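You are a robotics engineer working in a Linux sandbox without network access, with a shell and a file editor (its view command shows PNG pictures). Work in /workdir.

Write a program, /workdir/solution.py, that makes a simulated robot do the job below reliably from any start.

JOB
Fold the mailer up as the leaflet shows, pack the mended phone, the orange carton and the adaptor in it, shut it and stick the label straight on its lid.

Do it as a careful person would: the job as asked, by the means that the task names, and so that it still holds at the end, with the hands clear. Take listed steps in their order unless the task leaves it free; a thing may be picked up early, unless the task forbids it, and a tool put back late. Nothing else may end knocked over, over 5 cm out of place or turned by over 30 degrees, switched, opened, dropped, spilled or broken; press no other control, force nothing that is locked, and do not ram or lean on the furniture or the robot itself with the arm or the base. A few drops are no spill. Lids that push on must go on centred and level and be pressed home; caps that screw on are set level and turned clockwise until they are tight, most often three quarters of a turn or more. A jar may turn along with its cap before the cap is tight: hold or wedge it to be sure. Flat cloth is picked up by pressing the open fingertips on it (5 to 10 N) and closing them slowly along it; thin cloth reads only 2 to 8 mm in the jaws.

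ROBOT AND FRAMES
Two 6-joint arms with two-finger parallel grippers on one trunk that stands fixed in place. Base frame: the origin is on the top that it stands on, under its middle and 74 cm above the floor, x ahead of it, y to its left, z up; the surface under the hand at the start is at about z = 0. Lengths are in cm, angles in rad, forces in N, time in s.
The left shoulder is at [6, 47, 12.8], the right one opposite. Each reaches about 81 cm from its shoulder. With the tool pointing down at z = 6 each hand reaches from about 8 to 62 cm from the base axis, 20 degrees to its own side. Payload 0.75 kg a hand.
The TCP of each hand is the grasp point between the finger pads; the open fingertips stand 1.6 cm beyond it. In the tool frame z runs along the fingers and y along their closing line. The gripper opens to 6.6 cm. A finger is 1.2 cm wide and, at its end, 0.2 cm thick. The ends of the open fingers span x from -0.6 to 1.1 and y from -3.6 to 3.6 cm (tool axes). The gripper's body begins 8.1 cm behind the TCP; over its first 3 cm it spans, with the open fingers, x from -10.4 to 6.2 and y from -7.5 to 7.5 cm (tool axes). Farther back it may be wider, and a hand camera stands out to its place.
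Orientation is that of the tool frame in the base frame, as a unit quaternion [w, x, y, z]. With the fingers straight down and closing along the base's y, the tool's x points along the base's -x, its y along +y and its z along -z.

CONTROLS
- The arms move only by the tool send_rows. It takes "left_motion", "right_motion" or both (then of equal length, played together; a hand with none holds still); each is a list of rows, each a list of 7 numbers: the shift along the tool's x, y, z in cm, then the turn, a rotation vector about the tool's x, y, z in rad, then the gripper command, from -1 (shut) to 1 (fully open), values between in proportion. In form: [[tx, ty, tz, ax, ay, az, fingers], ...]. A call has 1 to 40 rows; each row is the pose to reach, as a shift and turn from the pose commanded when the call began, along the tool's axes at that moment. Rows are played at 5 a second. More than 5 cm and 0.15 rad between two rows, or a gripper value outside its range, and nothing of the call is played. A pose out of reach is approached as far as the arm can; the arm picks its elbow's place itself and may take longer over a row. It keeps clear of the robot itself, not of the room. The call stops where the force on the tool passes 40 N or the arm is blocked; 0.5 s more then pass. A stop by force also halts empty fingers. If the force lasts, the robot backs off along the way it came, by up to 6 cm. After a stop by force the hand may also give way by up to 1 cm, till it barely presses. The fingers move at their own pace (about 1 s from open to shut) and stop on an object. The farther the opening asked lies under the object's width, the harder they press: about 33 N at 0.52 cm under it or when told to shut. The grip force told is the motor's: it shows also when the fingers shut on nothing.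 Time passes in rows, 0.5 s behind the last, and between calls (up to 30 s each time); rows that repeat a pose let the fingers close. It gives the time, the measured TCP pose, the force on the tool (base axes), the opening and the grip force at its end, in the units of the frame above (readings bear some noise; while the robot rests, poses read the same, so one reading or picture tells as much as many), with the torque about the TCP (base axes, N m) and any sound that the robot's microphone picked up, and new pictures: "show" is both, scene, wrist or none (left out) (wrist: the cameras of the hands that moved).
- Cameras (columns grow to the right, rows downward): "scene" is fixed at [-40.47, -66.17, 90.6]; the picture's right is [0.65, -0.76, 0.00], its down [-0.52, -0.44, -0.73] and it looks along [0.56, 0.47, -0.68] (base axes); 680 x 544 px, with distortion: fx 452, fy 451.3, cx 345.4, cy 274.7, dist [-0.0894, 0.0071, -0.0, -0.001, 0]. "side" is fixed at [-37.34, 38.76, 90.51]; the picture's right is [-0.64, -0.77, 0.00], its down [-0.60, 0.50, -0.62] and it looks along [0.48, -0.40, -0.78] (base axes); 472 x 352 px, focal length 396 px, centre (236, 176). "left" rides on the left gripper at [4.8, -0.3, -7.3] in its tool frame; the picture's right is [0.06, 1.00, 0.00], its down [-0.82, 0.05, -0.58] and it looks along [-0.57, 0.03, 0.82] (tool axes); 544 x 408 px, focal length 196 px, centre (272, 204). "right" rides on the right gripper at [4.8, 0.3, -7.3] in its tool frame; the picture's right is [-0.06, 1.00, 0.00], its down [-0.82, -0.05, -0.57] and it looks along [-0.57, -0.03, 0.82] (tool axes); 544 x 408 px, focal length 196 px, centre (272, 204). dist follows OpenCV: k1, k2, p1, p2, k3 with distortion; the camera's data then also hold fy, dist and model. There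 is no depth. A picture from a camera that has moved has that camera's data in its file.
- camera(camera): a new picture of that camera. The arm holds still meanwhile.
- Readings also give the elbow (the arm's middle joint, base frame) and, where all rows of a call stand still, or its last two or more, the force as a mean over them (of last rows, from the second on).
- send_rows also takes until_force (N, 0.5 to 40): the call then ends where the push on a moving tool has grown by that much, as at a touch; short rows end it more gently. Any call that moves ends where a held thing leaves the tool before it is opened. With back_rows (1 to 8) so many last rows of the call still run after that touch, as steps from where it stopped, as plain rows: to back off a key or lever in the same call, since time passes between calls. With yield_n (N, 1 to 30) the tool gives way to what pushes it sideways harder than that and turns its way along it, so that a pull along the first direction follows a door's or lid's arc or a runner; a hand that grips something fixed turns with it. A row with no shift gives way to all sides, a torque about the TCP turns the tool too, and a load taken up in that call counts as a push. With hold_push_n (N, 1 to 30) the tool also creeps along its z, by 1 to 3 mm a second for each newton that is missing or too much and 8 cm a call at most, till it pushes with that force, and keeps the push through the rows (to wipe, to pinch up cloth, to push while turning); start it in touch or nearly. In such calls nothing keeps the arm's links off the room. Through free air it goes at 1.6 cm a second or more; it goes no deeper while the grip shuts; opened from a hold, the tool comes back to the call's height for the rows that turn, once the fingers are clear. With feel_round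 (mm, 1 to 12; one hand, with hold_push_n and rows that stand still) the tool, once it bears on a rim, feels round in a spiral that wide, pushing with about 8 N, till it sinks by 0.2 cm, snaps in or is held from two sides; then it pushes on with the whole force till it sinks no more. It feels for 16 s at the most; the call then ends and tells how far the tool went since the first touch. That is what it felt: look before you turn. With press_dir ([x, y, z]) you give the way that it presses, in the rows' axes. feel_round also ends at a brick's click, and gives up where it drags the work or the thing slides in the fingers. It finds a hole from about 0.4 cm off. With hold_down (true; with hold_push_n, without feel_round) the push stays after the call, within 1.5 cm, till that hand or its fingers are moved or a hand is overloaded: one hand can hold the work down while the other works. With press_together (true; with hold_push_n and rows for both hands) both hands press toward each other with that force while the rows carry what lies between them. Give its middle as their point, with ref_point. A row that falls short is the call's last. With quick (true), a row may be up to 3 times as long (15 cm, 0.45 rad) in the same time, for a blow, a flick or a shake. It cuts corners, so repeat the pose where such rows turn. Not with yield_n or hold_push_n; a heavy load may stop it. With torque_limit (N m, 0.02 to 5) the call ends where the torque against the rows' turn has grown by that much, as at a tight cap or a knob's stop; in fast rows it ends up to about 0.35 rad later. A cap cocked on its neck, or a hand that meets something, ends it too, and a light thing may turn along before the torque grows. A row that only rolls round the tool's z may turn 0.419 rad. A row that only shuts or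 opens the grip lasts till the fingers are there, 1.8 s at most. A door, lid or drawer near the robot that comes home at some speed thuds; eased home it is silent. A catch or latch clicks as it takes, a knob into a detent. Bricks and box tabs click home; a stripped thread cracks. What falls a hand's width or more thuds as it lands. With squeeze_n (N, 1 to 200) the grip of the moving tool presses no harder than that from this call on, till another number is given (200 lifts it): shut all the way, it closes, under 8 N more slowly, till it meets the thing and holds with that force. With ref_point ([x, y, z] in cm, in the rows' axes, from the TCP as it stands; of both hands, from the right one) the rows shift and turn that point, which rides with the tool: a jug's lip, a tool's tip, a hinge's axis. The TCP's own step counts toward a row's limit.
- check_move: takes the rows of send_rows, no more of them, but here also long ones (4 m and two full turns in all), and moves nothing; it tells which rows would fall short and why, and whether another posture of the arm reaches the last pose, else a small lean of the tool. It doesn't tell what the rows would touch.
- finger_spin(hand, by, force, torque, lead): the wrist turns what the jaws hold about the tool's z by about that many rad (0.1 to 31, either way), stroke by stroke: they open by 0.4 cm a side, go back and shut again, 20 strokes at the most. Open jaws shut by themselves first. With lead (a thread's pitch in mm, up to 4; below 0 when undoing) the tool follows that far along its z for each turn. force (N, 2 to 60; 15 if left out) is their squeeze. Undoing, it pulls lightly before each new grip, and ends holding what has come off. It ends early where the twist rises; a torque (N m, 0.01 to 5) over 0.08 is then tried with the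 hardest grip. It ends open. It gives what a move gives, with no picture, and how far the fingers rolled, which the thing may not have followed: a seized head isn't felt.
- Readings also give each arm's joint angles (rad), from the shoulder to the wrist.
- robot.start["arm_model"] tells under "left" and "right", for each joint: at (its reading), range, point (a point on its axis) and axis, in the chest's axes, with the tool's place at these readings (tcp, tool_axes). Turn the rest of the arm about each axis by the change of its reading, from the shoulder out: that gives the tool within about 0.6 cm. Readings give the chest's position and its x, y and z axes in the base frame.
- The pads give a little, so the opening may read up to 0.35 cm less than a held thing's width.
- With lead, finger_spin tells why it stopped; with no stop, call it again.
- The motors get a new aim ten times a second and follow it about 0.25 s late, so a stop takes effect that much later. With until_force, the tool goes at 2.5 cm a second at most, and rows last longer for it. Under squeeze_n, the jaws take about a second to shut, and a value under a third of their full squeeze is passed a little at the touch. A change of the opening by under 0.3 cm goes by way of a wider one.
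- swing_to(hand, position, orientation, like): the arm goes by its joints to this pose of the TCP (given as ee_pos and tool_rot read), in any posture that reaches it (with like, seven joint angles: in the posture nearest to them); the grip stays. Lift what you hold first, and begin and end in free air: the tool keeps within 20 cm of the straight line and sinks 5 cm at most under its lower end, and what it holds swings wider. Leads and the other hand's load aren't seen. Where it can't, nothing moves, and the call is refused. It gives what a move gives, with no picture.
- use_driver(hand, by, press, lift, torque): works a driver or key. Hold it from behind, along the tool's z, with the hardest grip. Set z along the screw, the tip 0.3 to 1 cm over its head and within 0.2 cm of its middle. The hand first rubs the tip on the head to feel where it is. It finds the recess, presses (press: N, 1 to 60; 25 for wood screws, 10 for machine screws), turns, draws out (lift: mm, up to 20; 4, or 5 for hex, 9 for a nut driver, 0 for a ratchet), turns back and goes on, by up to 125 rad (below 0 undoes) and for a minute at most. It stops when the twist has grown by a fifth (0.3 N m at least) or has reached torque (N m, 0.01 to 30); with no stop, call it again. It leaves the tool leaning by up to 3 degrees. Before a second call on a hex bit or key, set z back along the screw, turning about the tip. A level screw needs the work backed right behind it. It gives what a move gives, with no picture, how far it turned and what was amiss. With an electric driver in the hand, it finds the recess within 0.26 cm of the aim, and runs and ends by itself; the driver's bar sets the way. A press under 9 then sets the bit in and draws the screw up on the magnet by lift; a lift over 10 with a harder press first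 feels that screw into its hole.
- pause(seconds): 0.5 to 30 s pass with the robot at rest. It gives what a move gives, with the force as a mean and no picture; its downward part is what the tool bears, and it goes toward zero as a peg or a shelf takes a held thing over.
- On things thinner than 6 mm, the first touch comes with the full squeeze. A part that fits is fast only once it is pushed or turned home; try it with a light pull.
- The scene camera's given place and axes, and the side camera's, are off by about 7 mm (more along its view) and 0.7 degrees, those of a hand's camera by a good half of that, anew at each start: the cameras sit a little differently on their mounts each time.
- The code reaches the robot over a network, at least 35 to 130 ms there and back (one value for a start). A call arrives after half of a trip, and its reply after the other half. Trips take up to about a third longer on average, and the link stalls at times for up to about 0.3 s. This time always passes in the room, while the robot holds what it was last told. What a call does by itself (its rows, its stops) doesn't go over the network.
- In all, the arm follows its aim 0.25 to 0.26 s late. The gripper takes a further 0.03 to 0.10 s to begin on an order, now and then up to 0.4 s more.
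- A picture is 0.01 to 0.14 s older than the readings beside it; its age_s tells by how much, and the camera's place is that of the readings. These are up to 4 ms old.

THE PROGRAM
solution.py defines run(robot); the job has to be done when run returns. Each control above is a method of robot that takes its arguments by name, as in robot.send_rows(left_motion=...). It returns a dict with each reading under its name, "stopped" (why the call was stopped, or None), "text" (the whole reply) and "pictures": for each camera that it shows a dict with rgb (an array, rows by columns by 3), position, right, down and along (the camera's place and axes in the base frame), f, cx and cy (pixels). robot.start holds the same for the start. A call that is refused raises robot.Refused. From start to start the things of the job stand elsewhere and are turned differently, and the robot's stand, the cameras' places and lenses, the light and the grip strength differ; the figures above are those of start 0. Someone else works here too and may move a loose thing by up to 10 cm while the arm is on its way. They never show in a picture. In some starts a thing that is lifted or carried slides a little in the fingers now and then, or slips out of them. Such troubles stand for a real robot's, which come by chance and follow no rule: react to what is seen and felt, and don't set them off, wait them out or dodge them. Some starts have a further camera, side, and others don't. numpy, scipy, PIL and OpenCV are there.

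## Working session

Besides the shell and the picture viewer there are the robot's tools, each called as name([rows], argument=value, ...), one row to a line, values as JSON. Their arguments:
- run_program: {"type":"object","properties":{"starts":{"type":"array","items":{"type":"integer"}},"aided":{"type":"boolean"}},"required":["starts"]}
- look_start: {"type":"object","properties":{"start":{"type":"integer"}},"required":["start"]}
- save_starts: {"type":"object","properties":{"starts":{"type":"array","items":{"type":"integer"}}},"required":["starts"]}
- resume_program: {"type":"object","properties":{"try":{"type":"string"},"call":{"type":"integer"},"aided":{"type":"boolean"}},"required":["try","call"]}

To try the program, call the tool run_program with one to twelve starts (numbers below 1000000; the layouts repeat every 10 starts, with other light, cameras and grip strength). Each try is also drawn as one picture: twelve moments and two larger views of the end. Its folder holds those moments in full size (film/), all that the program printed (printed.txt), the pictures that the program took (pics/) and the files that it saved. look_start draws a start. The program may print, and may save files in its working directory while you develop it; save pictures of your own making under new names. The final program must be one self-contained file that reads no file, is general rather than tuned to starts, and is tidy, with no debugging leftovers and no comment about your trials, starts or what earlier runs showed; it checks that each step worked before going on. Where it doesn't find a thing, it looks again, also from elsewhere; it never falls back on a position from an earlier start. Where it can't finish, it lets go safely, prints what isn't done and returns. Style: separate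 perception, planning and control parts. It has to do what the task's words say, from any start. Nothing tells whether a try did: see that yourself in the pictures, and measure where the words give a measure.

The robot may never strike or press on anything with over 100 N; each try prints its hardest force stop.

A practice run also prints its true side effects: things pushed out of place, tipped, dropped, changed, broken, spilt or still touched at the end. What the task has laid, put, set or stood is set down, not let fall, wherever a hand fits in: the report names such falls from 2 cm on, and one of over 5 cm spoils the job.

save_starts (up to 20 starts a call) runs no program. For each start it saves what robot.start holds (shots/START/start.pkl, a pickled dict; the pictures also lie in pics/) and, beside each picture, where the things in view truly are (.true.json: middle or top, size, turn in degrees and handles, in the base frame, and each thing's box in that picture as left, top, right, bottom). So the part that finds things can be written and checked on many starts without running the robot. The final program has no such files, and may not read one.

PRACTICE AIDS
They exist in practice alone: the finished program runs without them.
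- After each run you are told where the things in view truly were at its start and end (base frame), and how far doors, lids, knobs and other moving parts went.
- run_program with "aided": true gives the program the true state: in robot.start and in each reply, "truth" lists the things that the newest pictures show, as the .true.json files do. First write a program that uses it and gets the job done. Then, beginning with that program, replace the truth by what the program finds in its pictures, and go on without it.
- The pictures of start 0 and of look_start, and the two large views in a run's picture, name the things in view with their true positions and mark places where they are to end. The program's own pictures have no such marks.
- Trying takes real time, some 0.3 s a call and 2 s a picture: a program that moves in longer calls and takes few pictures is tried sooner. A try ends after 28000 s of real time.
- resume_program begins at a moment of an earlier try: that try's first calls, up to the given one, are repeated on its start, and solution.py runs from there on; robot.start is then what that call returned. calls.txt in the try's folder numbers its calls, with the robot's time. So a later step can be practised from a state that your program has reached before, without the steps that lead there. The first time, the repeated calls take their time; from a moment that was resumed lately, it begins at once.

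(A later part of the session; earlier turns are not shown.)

```bash
cd /workdir; cat src/50_job.py
```

```text
# =============================================================================
# The job
# =============================================================================

BASE_FRAME = Pose()


class Worker:
    """Looks, moves and holds, with what is known of the table kept up to date."""

    def __init__(self, robot):
        self.rig = Rig(robot)
        self.left, self.right = self.rig.hands["left"], self.rig.hands["right"]
        self.mailer, self.blocks, self.label = Mailer(), {}, None
        self.holder = None

    # -- looking --

    def observe(self, **expected):
        """Updates the mailer's pose and shape; `expected` are the angles that the last move should have left."""
        self.mailer.track(self.rig.look_all(), expected)

    def angle(self, panel):
        return self.mailer.angles.get(panel, 0.0)

    # -- moving --

    def other(self, hand):
        return self.left if hand is self.right else self.right

    def room(self, hand, but=None):
        return Room({name: block for name, block in self.blocks.items() if name != but},
                    self.mailer.pose, self.mailer.angles, [self.other(hand).balls()])

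    def go(self, hand, *waypoints, speed=8.0, frame=None):
        """Straight through waypoints, which are in the mailer's frame unless another is given."""
        frame = frame or self.mailer.pose
        self.rig.play({hand: hand.line([(frame @ pose, gap) for pose, gap in waypoints], speed)})

    def travel(self, hand, waypoint, frame=None, but=None):
        """Through free air, round whatever is in the way."""
        tip, gap = (frame or self.mailer.pose) @ waypoint[0], waypoint[1]
        joints = posture(hand.model, tip)
        route = joints is not None and plan_route(hand.model, hand.wanted, joints, max(gap, hand.opening),
                                                  self.room(hand, but), hand.load)
        if not route:
            raise Failed(f"the {hand.name} hand has no way to {tip.p.round(1)}")
        self.rig.play({hand: hand.through(route, gap, 22)})
        if not hand.aim_known or np.linalg.norm(hand.tip.p - tip.p) > 0.6:
            self.rig.swing(hand, tip)

    def stay(self, hand, gap=None, push=None, rows=2):
        """Changes the opening or the force with which the hand pushes, without moving it."""
        hand.push = hand.push if push is None else push
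        self.go(hand, *[(hand.goal, hand.gap if gap is None else gap)] * rows, frame=BASE_FRAME)

    def draw_back(self, hand, distance, rise=0.0):
        """Stops pushing, rises a little and backs away along the fingers."""
        hand.push = np.zeros(3)
        start = raised((hand.goal, hand.gap), rise)
        self.go(hand, start, backed(start, distance), speed=12, frame=BASE_FRAME)

    def park(self, hand):
        pose, gap = hand.moves.parked()
        self.travel(hand, (pose, 0 if len(hand.load) else gap), BASE_FRAME)

    # -- holding the mailer --

    def press(self, hand, waypoint, force=12):
        """Sets the fingertips on a spot and keeps pushing down."""
        pose, gap = waypoint
        corner = np.abs(pose.R[2, :2]) @ (FINGER_HALF_WIDTH, FINGER_END + gap / 2)
        self.travel(hand, backed(raised(waypoint, 1.8), 1.8))
        self.go(hand, raised(waypoint, corner + 0.5), speed=15)
        self.go(hand, raised(waypoint, corner - 0.15), speed=3)
        self.stay(hand, push=-force * EZ)

    def hold_wall(self, hand):
        """This hand pinches the front wall and holds it upright; then the other one lets go."""
        if self.holder is not hand:
            angle = self.angle("front")
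            self.travel(hand, hand.moves.round_front_wall(angle, 9, 3))
            self.go(hand, hand.moves.round_front_wall(angle, gap=3))
            self.stay(hand, gap=0, rows=3)
            if not 0.1 < hand.opening < 0.7:
                raise Failed("the front wall is not in the fingers")
            self.let_go_of_wall()
            self.holder = hand
        self.lean_wall(87)

    def lean_wall(self, angle, force=10):
        self.holder.push = self.mailer.pose.R @ vec(3 * (angle > 90), 0, -force)
        self.go(self.holder, *[self.holder.moves.round_front_wall(angle)] * 2)

    def let_go_of_wall(self):
        hand, self.holder = self.holder, None
        if hand:
            self.stay(hand, push=np.zeros(3), rows=1)
            self.stay(hand, gap=3, rows=1)
            self.draw_back(hand, 4.5)

    def stand_back(self, keep_hold):
        """Takes the hands away from the work after something went wrong."""
        for hand in sorted(self.rig.hands.values(), key=lambda hand: hand is self.holder):
            if hand is self.holder and keep_hold and 0.1 < hand.opening < 0.7:
                continue
            if hand is self.holder:
                self.holder = None
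            for move in (lambda: self.stay(hand, hand.gap if len(hand.load) else max(hand.gap, hand.opening + 1), np.zeros(3)),
                         lambda: self.draw_back(hand, 5, 0.5), lambda: self.park(hand)):
                try:
                    move()
                except Failed as trouble:
                    print(f"While standing back: {trouble}.")

    def attempt(self, title, step, done, tries=4):
        """Does a step until its check passes."""
        for attempt in range(tries):
            try:
                step()
                if done():
                    return
                print(f"{title}: not yet as it should be.")
            except Failed as trouble:
                print(f"{title}: {trouble}.")
            self.stand_back(keep_hold=attempt < 2)
            self.mailer.search(self.rig.look_all())
            if done():
                return
        raise Failed(f"{tries} tries did not do it")


class Job(Worker):
    """The steps of the job."""

    def __init__(self, robot):
        super().__init__(robot)
        self.phases = work_phases()
        self.calibrated, self.places, self.packed, self.clicked = False, {}, set(), set()
        self.carried, self.labelled = None, False

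    def steps(self):
        """(title, action, check) in the order of the work."""
        left, right, angle = self.left, self.right, self.angle

        def side(hand):
            s = hand.moves.suffix
            return [(f"turn the {hand.name} {wall} ear in", partial(self.fold_ear, hand, wall),
                     lambda name=wall + "ear" + s: angle(name) > 80) for wall in ("back", "front")] + [
                (f"roll the {hand.name} side over", partial(self.roll_side, hand),
                 lambda: hand in self.clicked and angle("outer" + s) > 80)]

        def wing(hand):
            return (f"fold the {hand.name} wing", partial(self.fold_wing, hand), lambda: angle("wing" + hand.moves.suffix) > 85)

        def place(phase, move):
            return f"bring the mailer to its place for the {phase}", partial(move, phase), partial(self.in_place, phase)

        return [("find the mailer and the things", self.survey, lambda: self.calibrated and len(self.blocks) == 4),
                place("walls", self.drag_blank),
                ("lift the front edge", self.lift_front_edge, lambda: angle("back") > 8 or angle("front") > 15),
                ("crease the front wall", self.crease_front_wall, lambda: angle("front") > 15),
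                ("fold the back wall", self.fold_back_wall, lambda: angle("back") > 60),
                ("fold the front wall", self.fold_front_wall, lambda: angle("front") > 60),
                ("prop the back wall", self.prop_back_wall, lambda: angle("backearR") < -35),
                *side(left), place("second side", partial(self.shift_mailer, left)), *side(right),
                wing(right), wing(left),
                ("fold the tuck flap", self.fold_tuck, lambda: angle("tuck") > 45),
                place("packing", partial(self.shift_mailer, right)),
                *[(f"pack the {name}", partial(self.pack, name), lambda name=name: name in self.packed) for name in ITEMS],
                ("shut the lid", self.shut_lid, lambda: angle("back") + angle("lid") > 174),
                ("stick the label on", self.stick_label, lambda: self.labelled)]

    # -- finding things --

    def survey(self):
        for hand in self.rig.hands.values():
            self.rig.swing(hand, hand.moves.parked()[0])
        if not self.calibrated:
            self.calibrate()
        self.find_label()
        self.find_items(list(ITEMS))

    def calibrate(self):
        """Finds the flat blank, and uses it to measure the errors of the arms and the cameras."""
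        blank, _ = find_blank(self.rig.look_all())
        calibration = Calibration({name: hand.model for name, hand in self.rig.hands.items()}, blank)
        for hand in self.rig.hands.values():
            views, centre = [], Pose((np.clip(blank.p[0], 18, 26), hand.side * np.clip(hand.side * blank.p[1], -6, 10), 0))
            for waypoint in hand.moves.over_blank():
                self.go(hand, waypoint, speed=20, frame=centre)
                views.append(self.rig.look(hand.name))
            self.go(hand, raised((hand.goal, hand.gap), 10), hand.moves.parked(), speed=20, frame=BASE_FRAME)
            if not calibration.add_hand(hand.name, views):
                raise Failed(f"the {hand.name} camera's pictures do not fit the blank")
        for name in self.rig.fixed_cameras:
            self.rig.fixed_cameras[name] = calibration.fixed_camera(self.rig.look(name))
        self.mailer.pose, self.calibrated = calibration.blank, True

    def lookout_views(self, hand):
        """Pictures from ever more places."""
        views = [self.rig.look(name) for name in self.rig.fixed_cameras]
        for waypoint in hand.moves.lookouts():
            self.travel(hand, waypoint, BASE_FRAME)
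            views.append(self.rig.look(hand.name))
            yield views

    def find_items(self, names):
        for views in self.lookout_views(self.left):
            found = {name: locate_item(name, views) for name in names}
            self.blocks.update({name: block for name, block in found.items() if block})
            names = [name for name in names if not found[name]]
            if not names:
                return
        raise Failed(f"the {names[0]} is nowhere to be seen")

    def find_label(self):
        for views in self.lookout_views(self.right):
            if self.note_label(locate_label(views)):
                return
        raise Failed("the label is nowhere to be seen")

    def note_label(self, label):
        if label:
            self.label = label
            self.blocks["feeder"] = Block.standing(*(label @ vec(FEEDER_BEHIND_LABEL - 1.2, 0, 0))[:2], label.yaw, FEEDER + (2.4, 0, 0))
        return label

    # -- bringing the mailer to where it is worked on --

    def in_place(self, phase):
        if phase not in self.places:
            return False
        off = self.mailer.pose.minus(self.places[phase])
        return np.linalg.norm(off[:2]) < 1.8 and abs(np.degrees(off[5])) < 5

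    def drag_blank(self, phase):
        """Clears the way, and draws the flat blank along with a hand in the notch on either side."""
        fixed = Room({"feeder": self.blocks["feeder"]})
        places = {name: choose_place(self.rig.hands, each, fixed) for name, each in self.phases.items()}
        self.places[phase] = places[phase]
        route = slide_route(self.mailer.pose, places[phase], {}, fixed)
        taken = np.vstack([swept_balls(places[name], *each[1:]) for name, each in self.phases.items()]
                          + [swept_balls(pose, {}, {"left": [self.left.moves.in_notch()]}) for pose in [self.mailer.pose] + route])
        for name in ITEMS:
            if (self.blocks[name].distances(taken[:, :3]) - taken[:, 3]).min() < 1.5:
                spot = free_spot(self.left, name, taken, self.room(self.left, but=name))
                self.pick(name)
                self.set_down(spot)
        hands = self.rig.hands.values()
        for hand in hands:
            self.travel(hand, hand.moves.in_notch(2, 5))
        self.observe()

        def both(waypoints, speed):
            self.rig.play({hand: hand.line(waypoints(hand), speed) for hand in hands})

        def in_notch(hand, place, slack, z):
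            return place @ hand.moves.in_notch(slack, z)[0], 0

        start = self.mailer.pose
        both(lambda hand: [in_notch(hand, start, 1.2, 1)], 12)
        both(lambda hand: [in_notch(hand, start, 1.2, -0.3)], 3)
        floor = {hand: hand.tip.p[2] - 0.05 for hand in hands}
        route = slide_route(start, places[phase], {}, fixed)
        both(lambda hand: [in_notch(hand, start, slack, floor[hand]) for slack in (0.6, 0, -0.6)]
             + [in_notch(hand, place, -0.6, floor[hand]) for place in route], 15)
        both(lambda hand: [in_notch(hand, places[phase], 0.6, 0.5), in_notch(hand, places[phase], 1, 8)], 8)
        self.mailer.pose = places[phase]
        self.observe()

    def shift_mailer(self, hand, phase):
        """Slides the mailer along by its front wall."""
        room = Room({name: block for name, block in self.blocks.items() if name not in self.packed})
        self.places[phase] = place = choose_place(self.rig.hands, self.phases[phase], room)
        self.hold_wall(hand)
        self.park(self.other(hand))
        self.stay(hand, push=np.zeros(3), rows=1)
        self.observe(front=87)
        grip = self.mailer.pose.inv() @ hand.goal
        route = slide_route(self.mailer.pose, place, self.mailer.angles, room)
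        self.go(hand, *[(pose @ grip, 0) for pose in route], speed=6, frame=BASE_FRAME)
        self.mailer.pose = place
        self.observe()

    # -- folding --

    def lift_front_edge(self):
        """With the back wall held down, a finger's pad on the cut front edge tips the blank up about the back crease."""
        hand, edge = self.right, self.right.moves.before_edge
        self.press(self.left, self.left.moves.on_back_wall(), 18)
        self.travel(hand, edge(1.5, 4))
        self.observe()

        def offset():
            u, _, z = (self.mailer.pose.inv() @ hand.tip).p - edge(0, 0)[0].p
            return -u, z

        for top in (30, 54):
            self.go(hand, edge(1.5, 4), edge(0.9, 0.7), speed=15)
            self.go(hand, edge(0.9, -0.4), speed=3)
            floor = offset()[1]
            self.go(hand, edge(-2, floor - 0.1), speed=2)
            touch = offset()[0]
            self.go(hand, *[edge(max(touch, -0.4) - 2.8 if angle < 32 else touch - 0.7, floor, angle)
                            for angle in range(6, top + 1, 6)], speed=11)
            self.go(hand, *[edge(touch + 0.2 * k, floor, top * (1 - k / 8)) for k in range(1, 5)], edge(1.5, floor, 0.35 * top), speed=10)
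        self.observe(base=15, back=15)

    def crease_front_wall(self):
        """Bends the front wall just so far that a finger gets under it again once the base lies flat."""
        hand, moves = self.right, self.right.moves
        self.travel(hand, moves.at_front(-15, 6))
< truncated lines 316-321 >
...=12)
        self.observe(base=0, front=30, back=15)

    def fold_back_wall(self):
        """Pressing the base down lifts the lid; a hand gets under its wing and folds the back wall far over."""
        hand, moves = self.left, self.left.moves
        self.draw_back(hand, 6, 2)
        self.travel(hand, moves.under_wing(3, 6))
        self.observe(base=self.angle("back"))
        self.press(self.right, self.right.moves.on_base_from_front())
        self.observe(base=0)
        self.go(hand, moves.under_wing(3), moves.under_wing())
        self.go(hand, *[moves.behind_back_wall(*row) for row in BACK_WALL_UP])
        self.rig.wait(2)
        self.go(hand, *[moves.behind_back_wall(*row) for row in BACK_WALL_RELEASE])
        self.go(hand, (hand.goal.shifted(self.mailer.pose.R @ vec(3, 14, 4)), 0), speed=12, frame=BASE_FRAME)
        self.observe(back=72)

    def fold_front_wall(self):
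        hand, moves = self.right, self.right.moves
        self.draw_back(hand, 2, 2)
        self.travel(hand, moves.at_front(-15.5, 5))
        self.observe()
        self.press(self.left, self.left.moves.on_base_at_back())
        self.observe(base=0)
        self.go(hand, moves.at_front(-15, 3), moves.at_front(-14.5, 0.6), moves.at_front(-12.3, 0.6), speed=10)
        self.go(hand, *map(moves.behind_front_wall, np.linspace(8, 135, 10)))
        self.draw_back(self.left, 9, 2)
        self.go(hand, *map(moves.behind_front_wall, np.linspace(135, 165, 4)))
        self.go(hand, *map(moves.behind_front_wall, np.linspace(165, 60, 7)), moves.at_front(-12, 10), speed=12)
        self.observe(front=74)

    def prop_back_wall(self):
        """Bends the right back ear backwards: it then stands on the table and keeps the back wall upright."""
        hand, round_ear = self.right, self.right.moves.round_back_ear
        self.shift_mailer(self.left, "walls")
        self.lean_wall(87)
        self.travel(hand, backed(round_ear(self.angle("back"), self.angle("backearR"), 3), 5))
        self.observe(front=87)
        wall, ear = self.angle("back"), self.angle("backearR")
        self.go(hand, backed(round_ear(wall, ear, 3), 4), round_ear(wall, ear, 3))
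        self.stay(hand, gap=0, rows=3)
        self.go(hand, *[round_ear(92, angle) for angle in np.linspace(ear, -102, 8)], speed=10)
        self.rig.wait(8)
        self.go(hand, *[round_ear(90, angle) for angle in np.linspace(-102, -60, 4)], round_ear(90, -60, 3),
                backed(round_ear(88, -60, 3), 4.5), backed(round_ear(88, -30, 3), 6), backed(round_ear(88, 0, 3), 8), speed=10)
        self.observe(back=84, backearR=-58)

    def fold_ear(self, hand, wall):
        name = wall + "ear" + hand.moves.suffix
        self.hold_wall(self.other(hand))
        for stroke in EAR_STROKES[wall]:
            ear, top = partial(hand.moves.behind_ear, wall, stroke), stroke[-1][0]
            if self.angle(name) > 0.55 * top - 10 and top < 150:
                continue
            self.travel(hand, ear(self.angle(name) - 20))
            self.go(hand, *map(ear, np.linspace(self.angle(name) - 20, top, 14)), speed=10)
            self.rig.wait(1.5)
            self.go(hand, *map(ear, np.linspace(top, 0.55 * top - 20, 7)), speed=12)
            self.draw_back(hand, 3)
            self.observe(**{name: 0.53 * top})

    def roll_side(self, hand):
        """Raises a side, curls its inner wall down over the ears, and presses its tabs in."""
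        moves, s = hand.moves, hand.moves.suffix
        outer, inner = self.angle("outer" + s), self.angle("inner" + s)
        self.hold_wall(self.other(hand))
        if outer > 80 and inner > 80:
            self.travel(hand, backed(moves.astride_side(*SIDE_PRESS, 3.6), 7))
        elif inner > 30:
            self.travel(hand, backed(moves.regaining_side(outer), 5))
            self.go(hand, *map(moves.regaining_side, np.linspace(outer, 90, 5)), speed=6)
            self.curl_side(hand, SIDE_DOWN[2:])
        else:
            if outer < 25:
                self.get_under_side(hand)
            else:
                self.travel(hand, moves.raising_side(outer - 15, *look_up(SIDE_UP, outer - 15)))
            self.raise_side(hand, [row for row in SIDE_UP if row[0] > outer - 15])
            self.curl_side(hand, SIDE_DOWN)
        self.press_tabs(hand)

    def get_under_side(self, hand):
        """The other hand lifts the front. A slide to the right meanwhile swings the propping ear out further."""
        moves, holder = hand.moves, self.other(hand)
        slide = vec(-0.5, -1.5, 0) * (not self.clicked)
        self.travel(hand, moves.under_side(26.5, 4))
        self.stay(holder, push=np.zeros(3), rows=1)
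        grip = (self.mailer.pose.inv() @ holder.tip).shifted(slide)
        self.go(holder, (grip.shifted((0.4, 0, 3.2)), 0))
        self.mailer.pose = self.mailer.pose @ Pose(slide)
        self.go(hand, moves.under_side(26, 0.3), moves.under_side(24, 0.3))
        self.go(holder, (grip.shifted(-slide), 0))
        self.stay(holder, push=-10 * EZ)
        self.observe()

    def raise_side(self, hand, rows):
        moves, s = hand.moves, hand.moves.suffix
        lean = 88 if self.clicked else 95
        self.lean_wall(lean)
        self.observe(front=min(lean, 92))
        self.go(hand, *[moves.raising_side(*row) for row in rows])
        self.go(hand, *[moves.curling_side(*row) for row in SIDE_OVER], speed=6)
        self.lean_wall(89, 16)
        self.observe(**{"front": 87, "outer" + s: 90, "top" + s: 47, "inner" + s: 11})

    def curl_side(self, hand, rows):
        moves, s = hand.moves, hand.moves.suffix
        self.go(hand, *[moves.curling_side(*row) for row in rows], moves.astride_side(-1.2, 2.5, 5, 3.6),
                moves.astride_side(*SIDE_PRESS, 3.6), speed=5)
        self.observe(**{"outer" + s: 90, "top" + s: 85, "inner" + s: 62})

    def press_tabs(self, hand):
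        """A hard squeeze brings the inner wall's tabs over their slots, a light one keeps them there,
        and the gripper's body presses them in."""
        moves, s, clicks = hand.moves, hand.moves.suffix, self.rig.clicks
        self.go(hand, moves.astride_side(*SIDE_PRESS, 2.2), opened(moves.astride_side(*SIDE_PRESS, 0.9), 0), speed=3)
        self.stay(hand, rows=3)
        self.stay(hand, gap=0.8)
        self.go(hand, raised((hand.goal, 0.8), -0.7), speed=3, frame=BASE_FRAME)
        hand.push_depth = 10
        for force in (12, 22):
            self.stay(hand, push=-force * EZ, rows=3)
        hand.push_depth = 0
        if self.rig.clicks > clicks:
            self.clicked.add(hand)
        self.stay(hand, 3, np.zeros(3))
        self.draw_back(hand, 9, 1)
        self.observe(**{"top" + s: 86, "inner" + s: 93})

    def fold_wing(self, hand):
        name, wing = "wing" + hand.moves.suffix, hand.moves.behind_wing
        self.hold_wall(self.other(hand))
        self.lean_wall(90)
        first = wing(self.angle(name) - 28, self.angle("lid") + self.angle("back") - 86)
        self.travel(hand, first)
        self.go(hand, *map(wing, np.arange(min(self.angle(name) - 20, 100), 115, 9)), speed=2.5)
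        self.go(hand, *map(wing, np.linspace(120, 176, 7)), wing(176, -13), speed=6)
        self.rig.wait(1)
        self.go(hand, *[wing(angle, 0) for angle in np.linspace(176, 65, 7)], speed=12)
        self.draw_back(hand, 3)
        self.observe(**{name: 97})

    def fold_tuck(self):
        hand, round_tuck = self.left, self.left.moves.round_tuck
        self.hold_wall(self.right)
        self.travel(hand, backed(round_tuck(self.angle("lid"), self.angle("tuck"), 4), 5))
        self.observe()
        lid, tuck = self.angle("lid") + self.angle("back") - 85, self.angle("tuck")
        self.go(hand, round_tuck(lid, tuck, 4))
        self.stay(hand, gap=0, rows=3)
        self.go(hand, *[round_tuck(*row) for row in np.linspace((lid, tuck), (-5, 114), 9)])
        self.go(hand, *[round_tuck(*row) for row in np.linspace((-5, 114), (-2, 62), 5)], round_tuck(-2, 62, 4),
                backed(round_tuck(-2, 62, 4), 5))
        self.observe(tuck=59)

    # -- packing --

    def pick(self, name):
        """Takes a thing from the table, after a last look from right above it."""
        hand = self.left
        if self.carried:
            return
        for _ in range(6):
            block = self.blocks[name]
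            grasp = grasp_for(hand, block, self.room(hand, but=name))
            if grasp is None:
                self.nudge(name)
                continue
            self.travel(hand, (grasp.shifted(6 * EZ), FULL_OPENING), BASE_FRAME)
            seen = locate_item(name, [self.rig.look(hand.name)], block)
            if seen is None:
                self.find_items([name])
                continue
            self.blocks[name] = seen
            grasp = grasp_for(hand, seen, self.room(hand, but=name))
            if grasp and np.linalg.norm(grasp.minus(hand.goal)[[0, 1, 5]] * (1, 1, 5)) < 1.5:
                break
        else:
            raise Failed(f"the hand finds no way to take the {name}")
        self.go(hand, (grasp.shifted(3.5 * EZ), FULL_OPENING), (grasp, FULL_OPENING), speed=6, frame=BASE_FRAME)
        self.stay(hand, gap=0, rows=3)
        if abs(hand.opening - ITEMS[name][1] + 0.15) > 0.5:
            raise Failed(f"the {name} is not in the fingers, which closed to {hand.opening} cm")
        self.carried, block = name, self.blocks.pop(name)
        hand.load = Block(hand.tip.inv() @ block.pose, block.size).balls()
        self.go(hand, (grasp.shifted(4 * EZ), 0), frame=BASE_FRAME)

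    def nudge(self, name):
        """Pushes a thing out from where the hand cannot take it."""
        hand, block = self.left, self.blocks[name]
        out = unit((block.pose.p - hand.chain.points[0]) * [1, 1, 0])
        way = block.pose.R[:, 0] * np.sign(block.pose.R[:, 0] @ out)
        start = Pose((*(block.pose.p - way * (block.size[0] / 2 + 1.3))[:2], 0.5), turn(np.cross(EZ, out), 22) @ tool_axes(-EZ, -out))
        self.travel(hand, (start.shifted(9 * EZ), 0), BASE_FRAME)
        self.go(hand, (start, 0), (start.shifted(10 * way), 0), speed=6, frame=BASE_FRAME)
        self.go(hand, (start.shifted(9.5 * way), 0), (start.shifted(9 * way + 8 * EZ), 0), frame=BASE_FRAME)
        self.find_items([name])

    def release(self, gap):
        self.left.load, self.carried = NO_LOAD, None
        self.stay(self.left, gap=gap, rows=3)

    def set_down(self, spot):
        hand, name = self.left, self.carried
        tip = grasp_for(hand, spot, self.room(hand))
        self.travel(hand, (tip.shifted(4 * EZ), 0), BASE_FRAME)
        self.go(hand, (tip.shifted(0.8 * EZ), 0), frame=BASE_FRAME)
        self.go(hand, (tip.shifted(-0.1 * EZ), 0), speed=3, frame=BASE_FRAME)
        self.release(FULL_OPENING)
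        self.blocks[name] = spot
        self.draw_back(hand, 6)

    def pack(self, name):
        hand, way = self.left, partial(self.left.moves.packing, name)
        self.let_go_of_wall()
        if not self.packed:
            self.park(self.right)
        self.pick(name)
        self.travel(hand, (way(0), 0))
        self.observe()
        self.go(hand, (way(1), 0), (way(2), 0), speed=6)
        self.go(hand, (way(3), 0), speed=3)
        clear = -0.3 * EX * (name == "phone")
        gap = ITEMS[name][1] + 0.6
        hand.load = NO_LOAD
        self.go(hand, (way(3).shifted(clear), gap))
        self.release(gap)
        self.go(hand, (way(2).shifted(1.3 * clear + 0.8 * EZ), gap), (way(1), 3), (way(0), 3))
        self.observe()
        self.packed.add(name)

    # -- shutting and labelling --

    def shut_lid(self):
        """The open fingers straddle the crease of lid and tuck flap, and lead the flap in behind the front wall."""
        hand, moves = self.left, self.left.moves
        first = moves.astride_lid(180 - self.angle("back") - self.angle("lid"), self.angle("tuck"), *LID_DOWN[0][2:])
        self.travel(hand, opened(backed(first, 4), 6))
        self.observe()
        self.go(hand, first, speed=6)
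        self.go(hand, *[moves.astride_lid(*row) for a, b in zip(LID_DOWN, LID_DOWN[1:]) for row in np.linspace(a, b, 4)[1:]], speed=6)
        self.go(hand, *[moves.on_lid(*row) for row in LID_HOME], speed=5)
        self.stay(hand, push=-12 * EZ, rows=3)
        self.draw_back(hand, 8, 2)
        self.observe(back=90, lid=90, tuck=88)

    def take_label(self):
        """The front finger flips the label's overhanging end up, and the fingers pinch it."""
        hand = self.right
        at = partial(hand.moves.with_label, elevation=78)
        self.travel(hand, at(-5.2, 5, gap=FULL_OPENING), self.label)
        if not self.note_label(locate_label([self.rig.look(hand.name)], self.label)):
            raise Failed("the label is not where it was")
        self.go(hand, at(-5.3, 3, gap=FULL_OPENING), at(-5.3, -0.9, gap=FULL_OPENING), speed=4, frame=self.label)
        self.go(hand, *[at(x, z, gap=FULL_OPENING) for x, z in ((-4.6, -0.9), (-4.2, -0.5), (-3.8, 0.2), (-3.2, 0.7), (-2.6, 1))],
                *[at(-2.6, 1, gap=gap) for gap in (3, 1, 0, 0, 0)], speed=3, frame=self.label)
        self.go(hand, *[at(x, z) for x, z in ((-2, 3), (-1, 5), (1, 7), (2, 10), (2, 14))], speed=3, frame=self.label)
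        hand.load = ball_row((0, 0, 1), (0, 0, 6), 3, 4)

    def stick_label(self):
        """Lays the far end on the lid first; the other hand dabs it down while this one lets go."""
        hand, helper = self.right, self.left
        self.park(helper)
        self.take_label()

        def at(u, z, gap=0):
            return hand.moves.with_label(u, LID_TOP + z, 42, gap)

        self.travel(hand, at(-1.6, 8))
        self.travel(helper, helper.moves.dabbing(2.5, 2, 7))
        self.observe()
        hand.load = NO_LOAD
        self.go(hand, *[at(4.5 - 8.2 * cosd(angle), 8.2 * sind(angle)) for angle in (42, 36, 25, 12, 5)], speed=3)
        self.dab(2.5, 0)
        self.go(hand, at(-3.7, 0.7, 2), at(-3.7, 0.7, 2), at(-4.6, 0.7, 2), at(-5.6, 0.9, 2), at(-8, 2, 2), speed=3)
        self.go(hand, at(-8, 8, 2))
        self.park(hand)
        for u, v in ((0, 0), (-3.3, 2), (-3.3, -2), (0.5, -2), (3.8, -2), (3.8, 2), (0.5, 2)):
            self.dab(u, v)
        self.draw_back(helper, 8, 2)
        self.observe()
        self.labelled = True

    def dab(self, u, v):
        hand, moves = self.left, self.left.moves
        hand.push = np.zeros(3)
        self.go(hand, raised((self.mailer.pose.inv() @ hand.goal, 0), 1.2), moves.dabbing(u, v, 1.5))
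        self.go(hand, moves.dabbing(u, v, 0.25), speed=3)
        self.stay(hand, push=-8 * EZ)


def run(robot):
    job = Job(robot)
    steps = job.steps()
    for number, step in enumerate(steps):
        try:
            job.attempt(*step)
        except Failed as trouble:
            print(f"Given up, as {trouble}. Not done: {'; '.join(title for title, *_ in steps[number:])}.")
            break
    else:
        print("The mailer is folded, packed, shut and labelled.")
    job.stand_back(keep_hold=False)
```

```bash
cd /workdir; cat src/35_moves.py; sed -n 312,324p src/50_job.py
```

```text
# ---- the hands' paths, in the mailer's frame ----

def look_up(table, x):
    """The other columns of a table at a value of its first."""
    first, *others = np.array(table, float).T
    return [np.interp(x, first, column) for column in others]


def finger_at(point, axes, gap, towards):
    """The waypoint (tip pose, opening) that puts the finger on the side `towards` at a point."""
    return Pose(point, axes) @ Pose((0, -np.sign(axes[:, 1] @ towards) * gap / 2, 0)), gap


def backed(waypoint, distance):
    return waypoint[0] @ Pose((0, 0, -distance)), waypoint[1]


def raised(waypoint, height):
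    return waypoint[0].shifted(height * EZ), waypoint[1]


def opened(waypoint, gap):
    return waypoint[0], gap


SHUT_FINGER_EDGES = np.array([(x, s * y, -depth) for depth in np.arange(0, 8, 0.1) for s in (1, -1)
                              for x in (-0.5 - 0.31 * depth, 0.5 + 0.24 * depth)
                              for y in (0.073 * depth, 0.23 + 0.34 * depth)])


def stick_behind(angles, panels, u, v, axes):
    """The waypoint at which the shut fingers just touch the back of level panels, their tip behind a point."""
    pose = panel_poses(angles)[panels[0]]
    points = SHUT_FINGER_EDGES @ (pose.R.T @ axes).T + (u, v, 0)
    behind = np.any([beside_panel(name, points) == 0 for name in panels], axis=0)
    return Pose(pose @ vec(u, v, -points[behind, 2].max()), axes), 0


# A stance is (azimuth, tilt, camera): see Moves.stance.
# (back wall's angle, distance from its crease, v, azimuth, tilt)
BACK_WALL_UP = [(25, 13.9, 14, 90, 56), (38, 13.9, 13.8, 80, 62), (52, 13.5, 13.3, 65, 72), (70, 12, 12, 55, 72),
                (85, 9, 8, 55, 62), (100, 6, 5, 55, 52), (115, 6, 4, 52, 48), (130, 6, 3, 50, 45),
                (145, 6, 3, 45, 42), (160, 6, 3, 45, 42), (170, 6, 3, 45, 42)]
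BACK_WALL_RELEASE = [(150, 6, 4, 50, 45), (130, 6, 4, 50, 45), (110, 6, 4, 50, 45), (90, 6, 4, 50, 45), (65, 6, 6, 60, 62)]
# Strokes of (ear's angle, stance). The lid is in the way of a back ear, so that takes two.
EAR_STROKES = {"front": [[(-15, 150, 25, -60), (15, 140, 22, -60), (45, 120, 22, -30), (75, 100, 22, 0),
                          (105, 100, 22, 0), (135, 80, 20, 0), (170, 60, 22, 0)]],
               "back": [[(-15, 65, 52, 120), (20, 72, 52, 125), (105, 80, 52, 150)],
                        [(35, 165, 40, 10), (90, 165, 33, 0), (170, 168, 33, 0)]]}
# (outer wall's angle, angle of the two further creases, distance from the base, tilt, camera)
SIDE_UP = [(10, 0, 13.7, 30, 30), (25, 4, 13.2, 30, 30), (45, 6, 12.8, 32, 30), (60, 8, 12.6, 35, 30),
           (75, 10, 12.5, 35, 30), (90, 12, 12.5, 35, 25)]
# (inner wall's angle to the base, distance from its crease, tilt, camera, opening, outer (1) or inner (-1) finger)
SIDE_OVER = [(125, 4.6, 35, 20, 4, 1), (140, 4.5, 37, 18, 4, 1), (148, 4.5, 38, 18, 2, 1), (151, 4.4, 34, 18, 0, 1),
             (152, 4.3, 24, 15, 0, -1), (153, 4.2, 23, 15, 3, -1), (154, 4, 24, 15, 6.6, -1)]
SIDE_DOWN = [(161, 4, 31, 15, 6.3, -1), (170, 4, 32, 15, 5.9, -1), (190, 4, 28, 12, 5.7, -1),
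             (210, 4, 20, 8, 4.9, -1), (230, 4.2, 12, 4, 3.8, -1)]
SIDE_PRESS = (3, 3.2, 42)  # u, z, lean
# (wing's angle, lid's angle, u and v in the flat blank, stance)
WING_STROKE = [(-15, 8, 17.6, 13.8, 45, 50, 170), (15, 10, 17.6, 13.8, 50, 50, 170), (45, 16, 17.8, 13.9, 65, 35, 155),
               (75, 18, 18, 13.9, 85, 27, 150), (105, 12, 18.3, 13.8, 120, 27, 125), (135, 0, 18.3, 13.8, 140, 27, 120),
               (155, -8, 18.3, 13.8, 150, 35, 120), (176, -8, 18.3, 13.8, 165, 45, 120)]
# For each thing its v in the box, and the way (u, z, lean) of the middle of its underside.
WAYS_IN = {"phone": (1.5, [(-1.3, 9, 22), (0.3, 5.5, 19), (3.1, 2.2, 18), (3.4, 1.15, 18)]),
           "carton": (4, [(-1.5, 9, 22), (-1.1, 5.5, 10), (-1.4, 2.8, 0), (-1.7, 0.8, -2)]),
           "adaptor": (-3.8, [(-1.5, 9, 22), (-1.1, 5.5, 10), (-1.4, 2.8, 0), (-1.7, 0.5, -1)])}
GRASP_HEIGHT = 0.5
# (lid's angle from shut, tuck flap's angle, the fingers' distances from their crease on lid and flap, tilt)
LID_DOWN = [(99, 59, 1.5, 4.2, 40), (92, 88, 2, 4.3, 40), (70, 100, 3, 4.3, 35), (45, 110, 4, 4.2, 25),
            (33, 110, 4, 4, 20), (22, 100, 4, 3.3, 15)]
# (lid's angle from shut, distance from the flap's crease, lean, tilt)
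LID_HOME = [(15, 3.5, 15, 10), (8, 3, 8, 5), (0, 3, 0, 0)]
LID_TOP, LID_MIDDLE = 7.15, 0.2


class Moves:
    """Waypoints for one hand. The figures are the left hand's; for the right hand they are mirrored."""

    def __init__(self, side):
        self.side, self.suffix = side, "L" if side > 0 else "R"
        self.mirror, self.outward = vec(1, side, 1), side * EY

    def stance(self, azimuth, tilt, camera):
        """Tool axes: the hand leans by tilt towards azimuth, and its camera looks from the heading `camera`."""
        body = vec(cosd(azimuth) * sind(tilt), sind(azimuth) * sind(tilt), cosd(tilt))
        return tool_axes(-self.mirror * body, self.mirror * vec(cosd(camera), sind(camera), 0))

    def at(self, u, v, z, stance, gap=0):
        return Pose(self.mirror * (u, v, z), self.stance(*stance)), gap

    def parked(self):
        """In the base frame."""
        return self.at(26, 30, 27, (0, 0, 135), FULL_OPENING)

    def over_blank(self):
        """Varied poses from which the hand's camera sees the blank, in base axes from its middle."""
        return [self.at(4, 4, 20, (0, 0, 180), FULL_OPENING), self.at(4, 12, 12, (160, 30, 117), FULL_OPENING),
                self.at(12, 4, 15, (0, 0, 59), FULL_OPENING), self.at(6, 12, 11, (29, 32, 31), FULL_OPENING),
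                self.at(8, -4, 13, (90, 31, 180), FULL_OPENING)]

    def lookouts(self):
        """Poses, in the base frame, from which the hand's camera looks down on its side of the table."""
        return [self.at(x, y, 22, (azimuth, 25, azimuth + 180), FULL_OPENING)
                for x, y, azimuth in ((22, 29, -50), (27, 42, -15), (10, 22, -80), (30, 15, -50))]

    def in_notch(self, slack=0.0, z=0.0):
        """Shut fingers in the notch between a back ear and a wing."""
        return self.at(13.8 + slack / 4, 12.3 + slack, z, (90, -7, 0))

    # -- holding --

    def on_back_wall(self):
        return self.at(8.9, -3.5, CARD, (85, 35, 170))

    def on_base(self):
        return self.at(0, -2, CARD, (70, 35, 136))

    def on_base_from_front(self):
        return self.at(-3.3, 4, CARD, (165, 42, 0), 5)

    def on_base_at_back(self):
        return self.at(3, -1, CARD, (100, 30, 0))

    def round_front_wall(self, angle, height=5.3, gap=0):
        pose, _ = self.at(-HALF_DEPTH, 6, CARD / 2 + height, (90, 25, 90))
        return hinge(vec(-HALF_DEPTH, 0, CARD / 2), EY, angle - 90) @ pose, gap

    # -- front and back wall --

    def before_edge(self, distance, z, base_angle=0):
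        """One finger before the blank's front edge, which is tipped up about the back crease."""
        edge = hinge(vec(HALF_DEPTH, 0, 0), EY, base_angle) @ (self.mirror * (-13.25, 6, 0))
        return finger_at(edge + (-distance, 0, z), self.stance(180, 8, 90), 5, -EX)

    def at_front(self, u, z):
        axes = turn(EY, -35) @ self.stance(90, 25, 90)
        return finger_at(self.mirror * (u, 7, z), axes, 3, -EX)

    def behind_front_wall(self, angle):
        u, _, z = panel_poses({"front": angle})["front"] @ vec(-HALF_DEPTH - 5.5, 0, -0.05)
        return self.at_front(u, z)

    def under_wing(self, outside=0.0, z=0.8):
        return self.at(19.8, 14 + outside, z, (90, 52, 90))

    def behind_back_wall(self, angle, distance, v, azimuth, tilt):
        panels = ["back", "backear" + self.suffix, "lid", "wing" + self.suffix]
        return stick_behind({"back": angle}, panels, HALF_DEPTH + distance, self.side * v,
                            self.stance(azimuth, tilt, azimuth))

    # -- ears --

    def round_back_ear(self, wall_angle, ear_angle, gap=0):
        name = "backear" + self.suffix
        pose, _ = self.at(HALF_DEPTH, 13.6, CARD / 2 + 3.8, (90, 40, 90))
        on_ear = panel_poses({"back": 90})["back"].inv() @ pose
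        return panel_poses({"back": wall_angle, name: ear_angle})[name] @ on_ear, gap

    def behind_ear(self, wall, stroke, angle, wall_angle=86):
        name = wall + "ear" + self.suffix
        return stick_behind({wall: wall_angle, name: angle}, [name], 9.15 if wall == "back" else -9.15,
                            self.side * 14.3, self.stance(*look_up(stroke, angle)))

    # -- side walls --

    def on_inner_wall(self, outer, top, inner, distance):
        names = [name + self.suffix for name in ("outer", "top", "inner")]
        return panel_poses(dict(zip(names, (outer, top, inner))))[names[2]] @ (self.mirror * (-1.2, 18.1 + distance, -0.05))

    def under_side(self, v, z):
        return finger_at(self.mirror * (-1.2, v, z), self.stance(90, 30, 30), 4, self.outward)

    def raising_side(self, outer, bend, distance, tilt, camera):
        axes = turn(EY, -5 * outer / 90) @ self.stance(90, tilt, camera)
        return finger_at(self.on_inner_wall(outer, bend, bend, distance - 7.8), axes, 4, self.outward)

    def curling_side(self, angle, distance, tilt, camera, gap, finger):
        top = min(angle - 102, 92)
        axes = turn(EY, -5) @ self.stance(90, tilt, camera)
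        return finger_at(self.on_inner_wall(90, top, angle - 90 - top, distance), axes, gap, finger * self.outward)

    def regaining_side(self, outer):
        """The open fingers round a curled side that has sprung back to this angle."""
        pose, gap = self.curling_side(185, 4, 29, 12, FULL_OPENING, -1)
        return hinge(self.mirror * (0, HALF_WIDTH, CARD / 2), self.side * EX, outer - 90) @ pose, gap

    def astride_side(self, u, z, lean, gap):
        """A finger on either side of the double wall. Leaning far forward brings the gripper's body down on its ridge."""
        return finger_at(self.mirror * (u, 10.5, z), turn(EY, -lean) @ self.stance(90, 0, 0), gap, self.outward)

    # -- wings, tuck flap and lid --

    def behind_wing(self, angle, lid_angle=None):
        name = "wing" + self.suffix
        usual, u, v, *stance = look_up(WING_STROKE, angle)
        angles = {"back": 86, "lid": usual if lid_angle is None else lid_angle, name: angle}
        return stick_behind(angles, [name], u, self.side * v, self.stance(*stance))

    def round_tuck(self, lid_angle, tuck_angle, gap=0):
        axes = tool_axes(-EX * cosd(20) - self.outward * sind(20), self.outward)
        return panel_poses({"back": 85, "lid": lid_angle, "tuck": tuck_angle})["tuck"] @ Pose(
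            self.mirror * (28.8, 2, CARD / 2), axes), gap

    def astride_lid(self, ajar, tuck_angle, on_lid, on_tuck, tilt):
        """One finger behind the lid and one behind the tuck flap."""
        poses = panel_poses({"back": 86, "lid": 94 - ajar, "tuck": tuck_angle})
        a, b = poses["lid"] @ vec(25.2 - on_lid, 0, 0), poses["tuck"] @ vec(25.2 + on_tuck, 0, 0)
        down = np.cross(EY, unit(a - b))
        down *= -np.sign(down[2])
        return Pose((a + b) / 2, tool_axes(down * cosd(tilt) - self.outward * sind(tilt), self.outward)), np.linalg.norm(a - b)

    def on_lid(self, ajar, distance, lean, tilt):
        point = panel_poses({"back": 87, "lid": 93 - ajar})["lid"] @ vec(25.2 - distance, 0, -CARD / 2)
        return finger_at(point, turn(EY, -lean) @ self.stance(90, tilt, 90), FULL_OPENING, EX)

    # -- packing and labelling --

    def packing(self, name, stage):
        """The tip's pose on the way into the box, for a thing that is held as planned."""
        v, way = WAYS_IN[name]
        u, z, lean = way[stage]
        return Pose(self.mirror * (u, v, z), turn(EY, -lean)) @ Pose((0, 0, GRASP_HEIGHT), self.stance(0, 0, 90))

    def with_label(self, x, z, elevation, gap=0):
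        """The fingers point along x and down; the rear or lower one is at (x, z)."""
        axes = tool_axes(vec(cosd(elevation), 0, -sind(elevation)), self.outward)
        return finger_at(vec(x, 0, z), axes, gap, -EX)

    def dabbing(self, u, v=0.0, height=0.0):
        return self.at(u, v, LID_TOP + height, (60, 30, 150))


# ---- where the mailer is worked on ----

WALLS_UP = {"front": 87, "back": 85}
LEFT_ROLLED = {**WALLS_UP, "outerL": 90, "topL": 85, "innerL": 95, "frontearL": 90, "backearL": 90}
TRAY = {**LEFT_ROLLED, "outerR": 90, "topR": 85, "innerR": 95, "frontearR": 90, "backearR": 90}


def side_keys(moves):
    """The waypoints of the work on one side that need the most room."""
    return ([moves.behind_ear(wall, stroke, angle) for wall, strokes in EAR_STROKES.items() for stroke in strokes
             for angle in (stroke[0][0], stroke[-1][0])]
            + [moves.under_side(26.5, 0.3), moves.curling_side(*SIDE_OVER[0]), moves.astride_side(*SIDE_PRESS, 3.6)]
            + [moves.raising_side(*row) for row in SIDE_UP[1:5:2]] + [moves.round_front_wall(87, 9, 3)])


def work_phases():
    """For each phase: the mailer's usual place, its shape, and each hand's key waypoints."""
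    left, right = Moves(1), Moves(-1)
    walls = {"left": [left.in_notch(), left.on_back_wall(), left.on_base(), left.on_base_at_back(), left.under_wing(3)]
             + [left.behind_back_wall(*row) for row in BACK_WALL_UP[::3]] + side_keys(left),
             "right": [right.in_notch(), right.before_edge(1.5, 0), right.at_front(-15.5, 0.5), right.behind_front_wall(165),
                       right.on_base_from_front(), right.round_front_wall(87, 9, 3)]
             + [right.round_back_ear(90, angle, 3) for angle in (0, -50, -102)]}
    second_side = {"left": [left.round_front_wall(87, 9, 3)] + [left.round_tuck(-5, angle) for angle in (0, 116)],
                   "right": side_keys(right)}
    for hand, moves in (("left", left), ("right", right)):
        second_side[hand] += [moves.behind_wing(angle) for angle in (-25, 75, 176)]
    packing = {"left": [(left.packing(name, stage), 6) for name in ITEMS for stage in (0, -1)]
               + [backed(left.astride_lid(*LID_DOWN[0]), 4), left.astride_lid(*LID_DOWN[1]), left.dabbing(3)],
               "right": [right.with_label(-2, LID_TOP + 8, 42), right.with_label(-8, LID_TOP + 2, 42, 2)]}
    return {"walls": (flat_pose(25, -2, 0), {}, walls),
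            "second side": (flat_pose(23, 5, 0), LEFT_ROLLED, second_side),
            "packing": (flat_pose(28, 2, 0), TRAY, packing)}


def swept_balls(place, angles, keys):
    """The room that the mailer and the grippers take up in a phase."""
    edges = place @ folded_edges(angles)
    return np.vstack([np.c_[edges, np.full(len(edges), 0.3)]]
                     + [hand_balls(place @ pose, gap) for waypoints in keys.values() for pose, gap in waypoints])


def choose_place(hands, phase, room):
    """The place nearest to a phase's usual one at which everything has room and is within reach."""
    usual, angles, keys = phase
    balls = swept_balls(Pose(), angles, keys)
    steps = sorted(product(range(-6, 5), range(-8, 13), range(-20, 21, 5)), key=lambda d: d[0] ** 2 + d[1] ** 2 / 2 + d[2] ** 2 / 2)
    for needed in (1.2, 0.4):
        for x, y, yaw in steps:
            place = flat_pose(*usual.p[:2] + (x, y), usual.yaw + yaw)
            if room.clearance(np.c_[place @ balls[:, :3], balls[:, 3]], but=["table"]) > needed and all(
                    within_reach(hands[name], place @ pose, gap, room) for name in keys for pose, gap in keys[name]):
                return place
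    raise Failed("there is no room to work on the mailer")


def within_reach(hand, tip, gap, room):
    joints = posture(hand.model, tip)
    return (joints is not None and joint_margin(hand.model.chain, joints) > 0.1
            and room.clearance(arm_balls(hand.model, joints, gap), but=["table"]) > 0.3)


def slide_route(start, goal, angles, room):
    """Poses by which the mailer slides over the table past what stands on it."""
    edges = folded_edges(angles)
    balls = np.c_[edges, np.full(len(edges), 0.3)]

    def poses(*corners):
        legs = [(a, b.minus(a)) for a, b in zip(corners, corners[1:])]
        return [a.nudged(d * share) for a, d in legs
                for share in np.linspace(0, 1, int(np.linalg.norm(d * [1, 1, 1, 30, 30, 30])) + 2)[1:]]

    def cost(route):
        gaps = [room.gaps(np.c_[pose @ edges, balls[:, 3]]) for pose in route]
        crowding = [max(1.5 - gap[name], 0) ** 2 * (0.2 if name in KEEP_OUT else 1) for gap in gaps for name in room.blocks]
        return len(route) + 10 * sum(crowding)

    ways = product(*[(a, (a + b) / 2, b) for a, b in zip((*start.p[:2], start.yaw), (*goal.p[:2], goal.yaw))])
    return min((poses(start, flat_pose(*way), goal) for way in ways), key=cost)


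def free_spot(hand, name, taken, room):
    """A place to set a thing aside: clear of the balls `taken`, and easy to pick from again."""
    size, shoulder = ITEMS[name], hand.model.chain.points[0]
    for x, y in sorted(product(range(4, 46, 2), range(20, 58, 2)), key=lambda p: (p[0] - 30) ** 2 + (p[1] - 34) ** 2):
        block = Block.standing(x, y, heading(vec(x, y, 0) - shoulder), size)
        if ((block.distances(taken[:, :3]) - taken[:, 3]).min() > 2.5 and room.clearance(block.balls(), but=["table"]) > 3
                and grasp_for(hand, block, room, 1.5)):
            return block
    raise Failed(f"there is no free spot for the {name}")


def grasp_for(hand, block, room, needed=0.0):
    """The best tip pose to take a thing across its width from above, or None."""
    options = []
    for sign in (1, -1):
        tip = Pose((*block.pose.p[:2], block.pose.p[2] - block.size[2] / 2 + GRASP_HEIGHT), tool_axes(-EZ, sign * block.pose.R[:, 0]))
        joints = posture(hand.model, tip)
        if joints is not None and posture(hand.model, tip.shifted(6 * EZ)) is not None:
            clearance = room.clearance(arm_balls(hand.model, joints, FULL_OPENING), but=["table"])
            if clearance > needed:
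                options.append((min(clearance, 2) + joint_margin(hand.model.chain, joints) - abs(joints[5]) / 4, tip))
    return max(options, key=lambda option: option[0])[1] if options else None
    def crease_front_wall(self):
        """Bends the front wall just so far that a finger gets under it again once the base lies flat."""
        hand, moves = self.right, self.right.moves
        self.travel(hand, moves.at_front(-15, 6))
        self.go(hand, moves.at_front(-14.5, 0.7), moves.at_front(-12, 0.7), speed=10)
        self.draw_back(self.left, 5, 2)
        self.press(self.left, self.left.moves.on_base())
        self.mailer.angles["base"] = 0
        self.go(hand, *map(moves.behind_front_wall, np.linspace(8, 68, 5)))
        self.go(hand, *map(moves.behind_front_wall, np.linspace(68, 15, 4)), moves.at_front(-15.5, 2), moves.at_front(-15.5, 8), speed=12)
        self.observe(base=0, front=30, back=15)

    def fold_back_wall(self):
```

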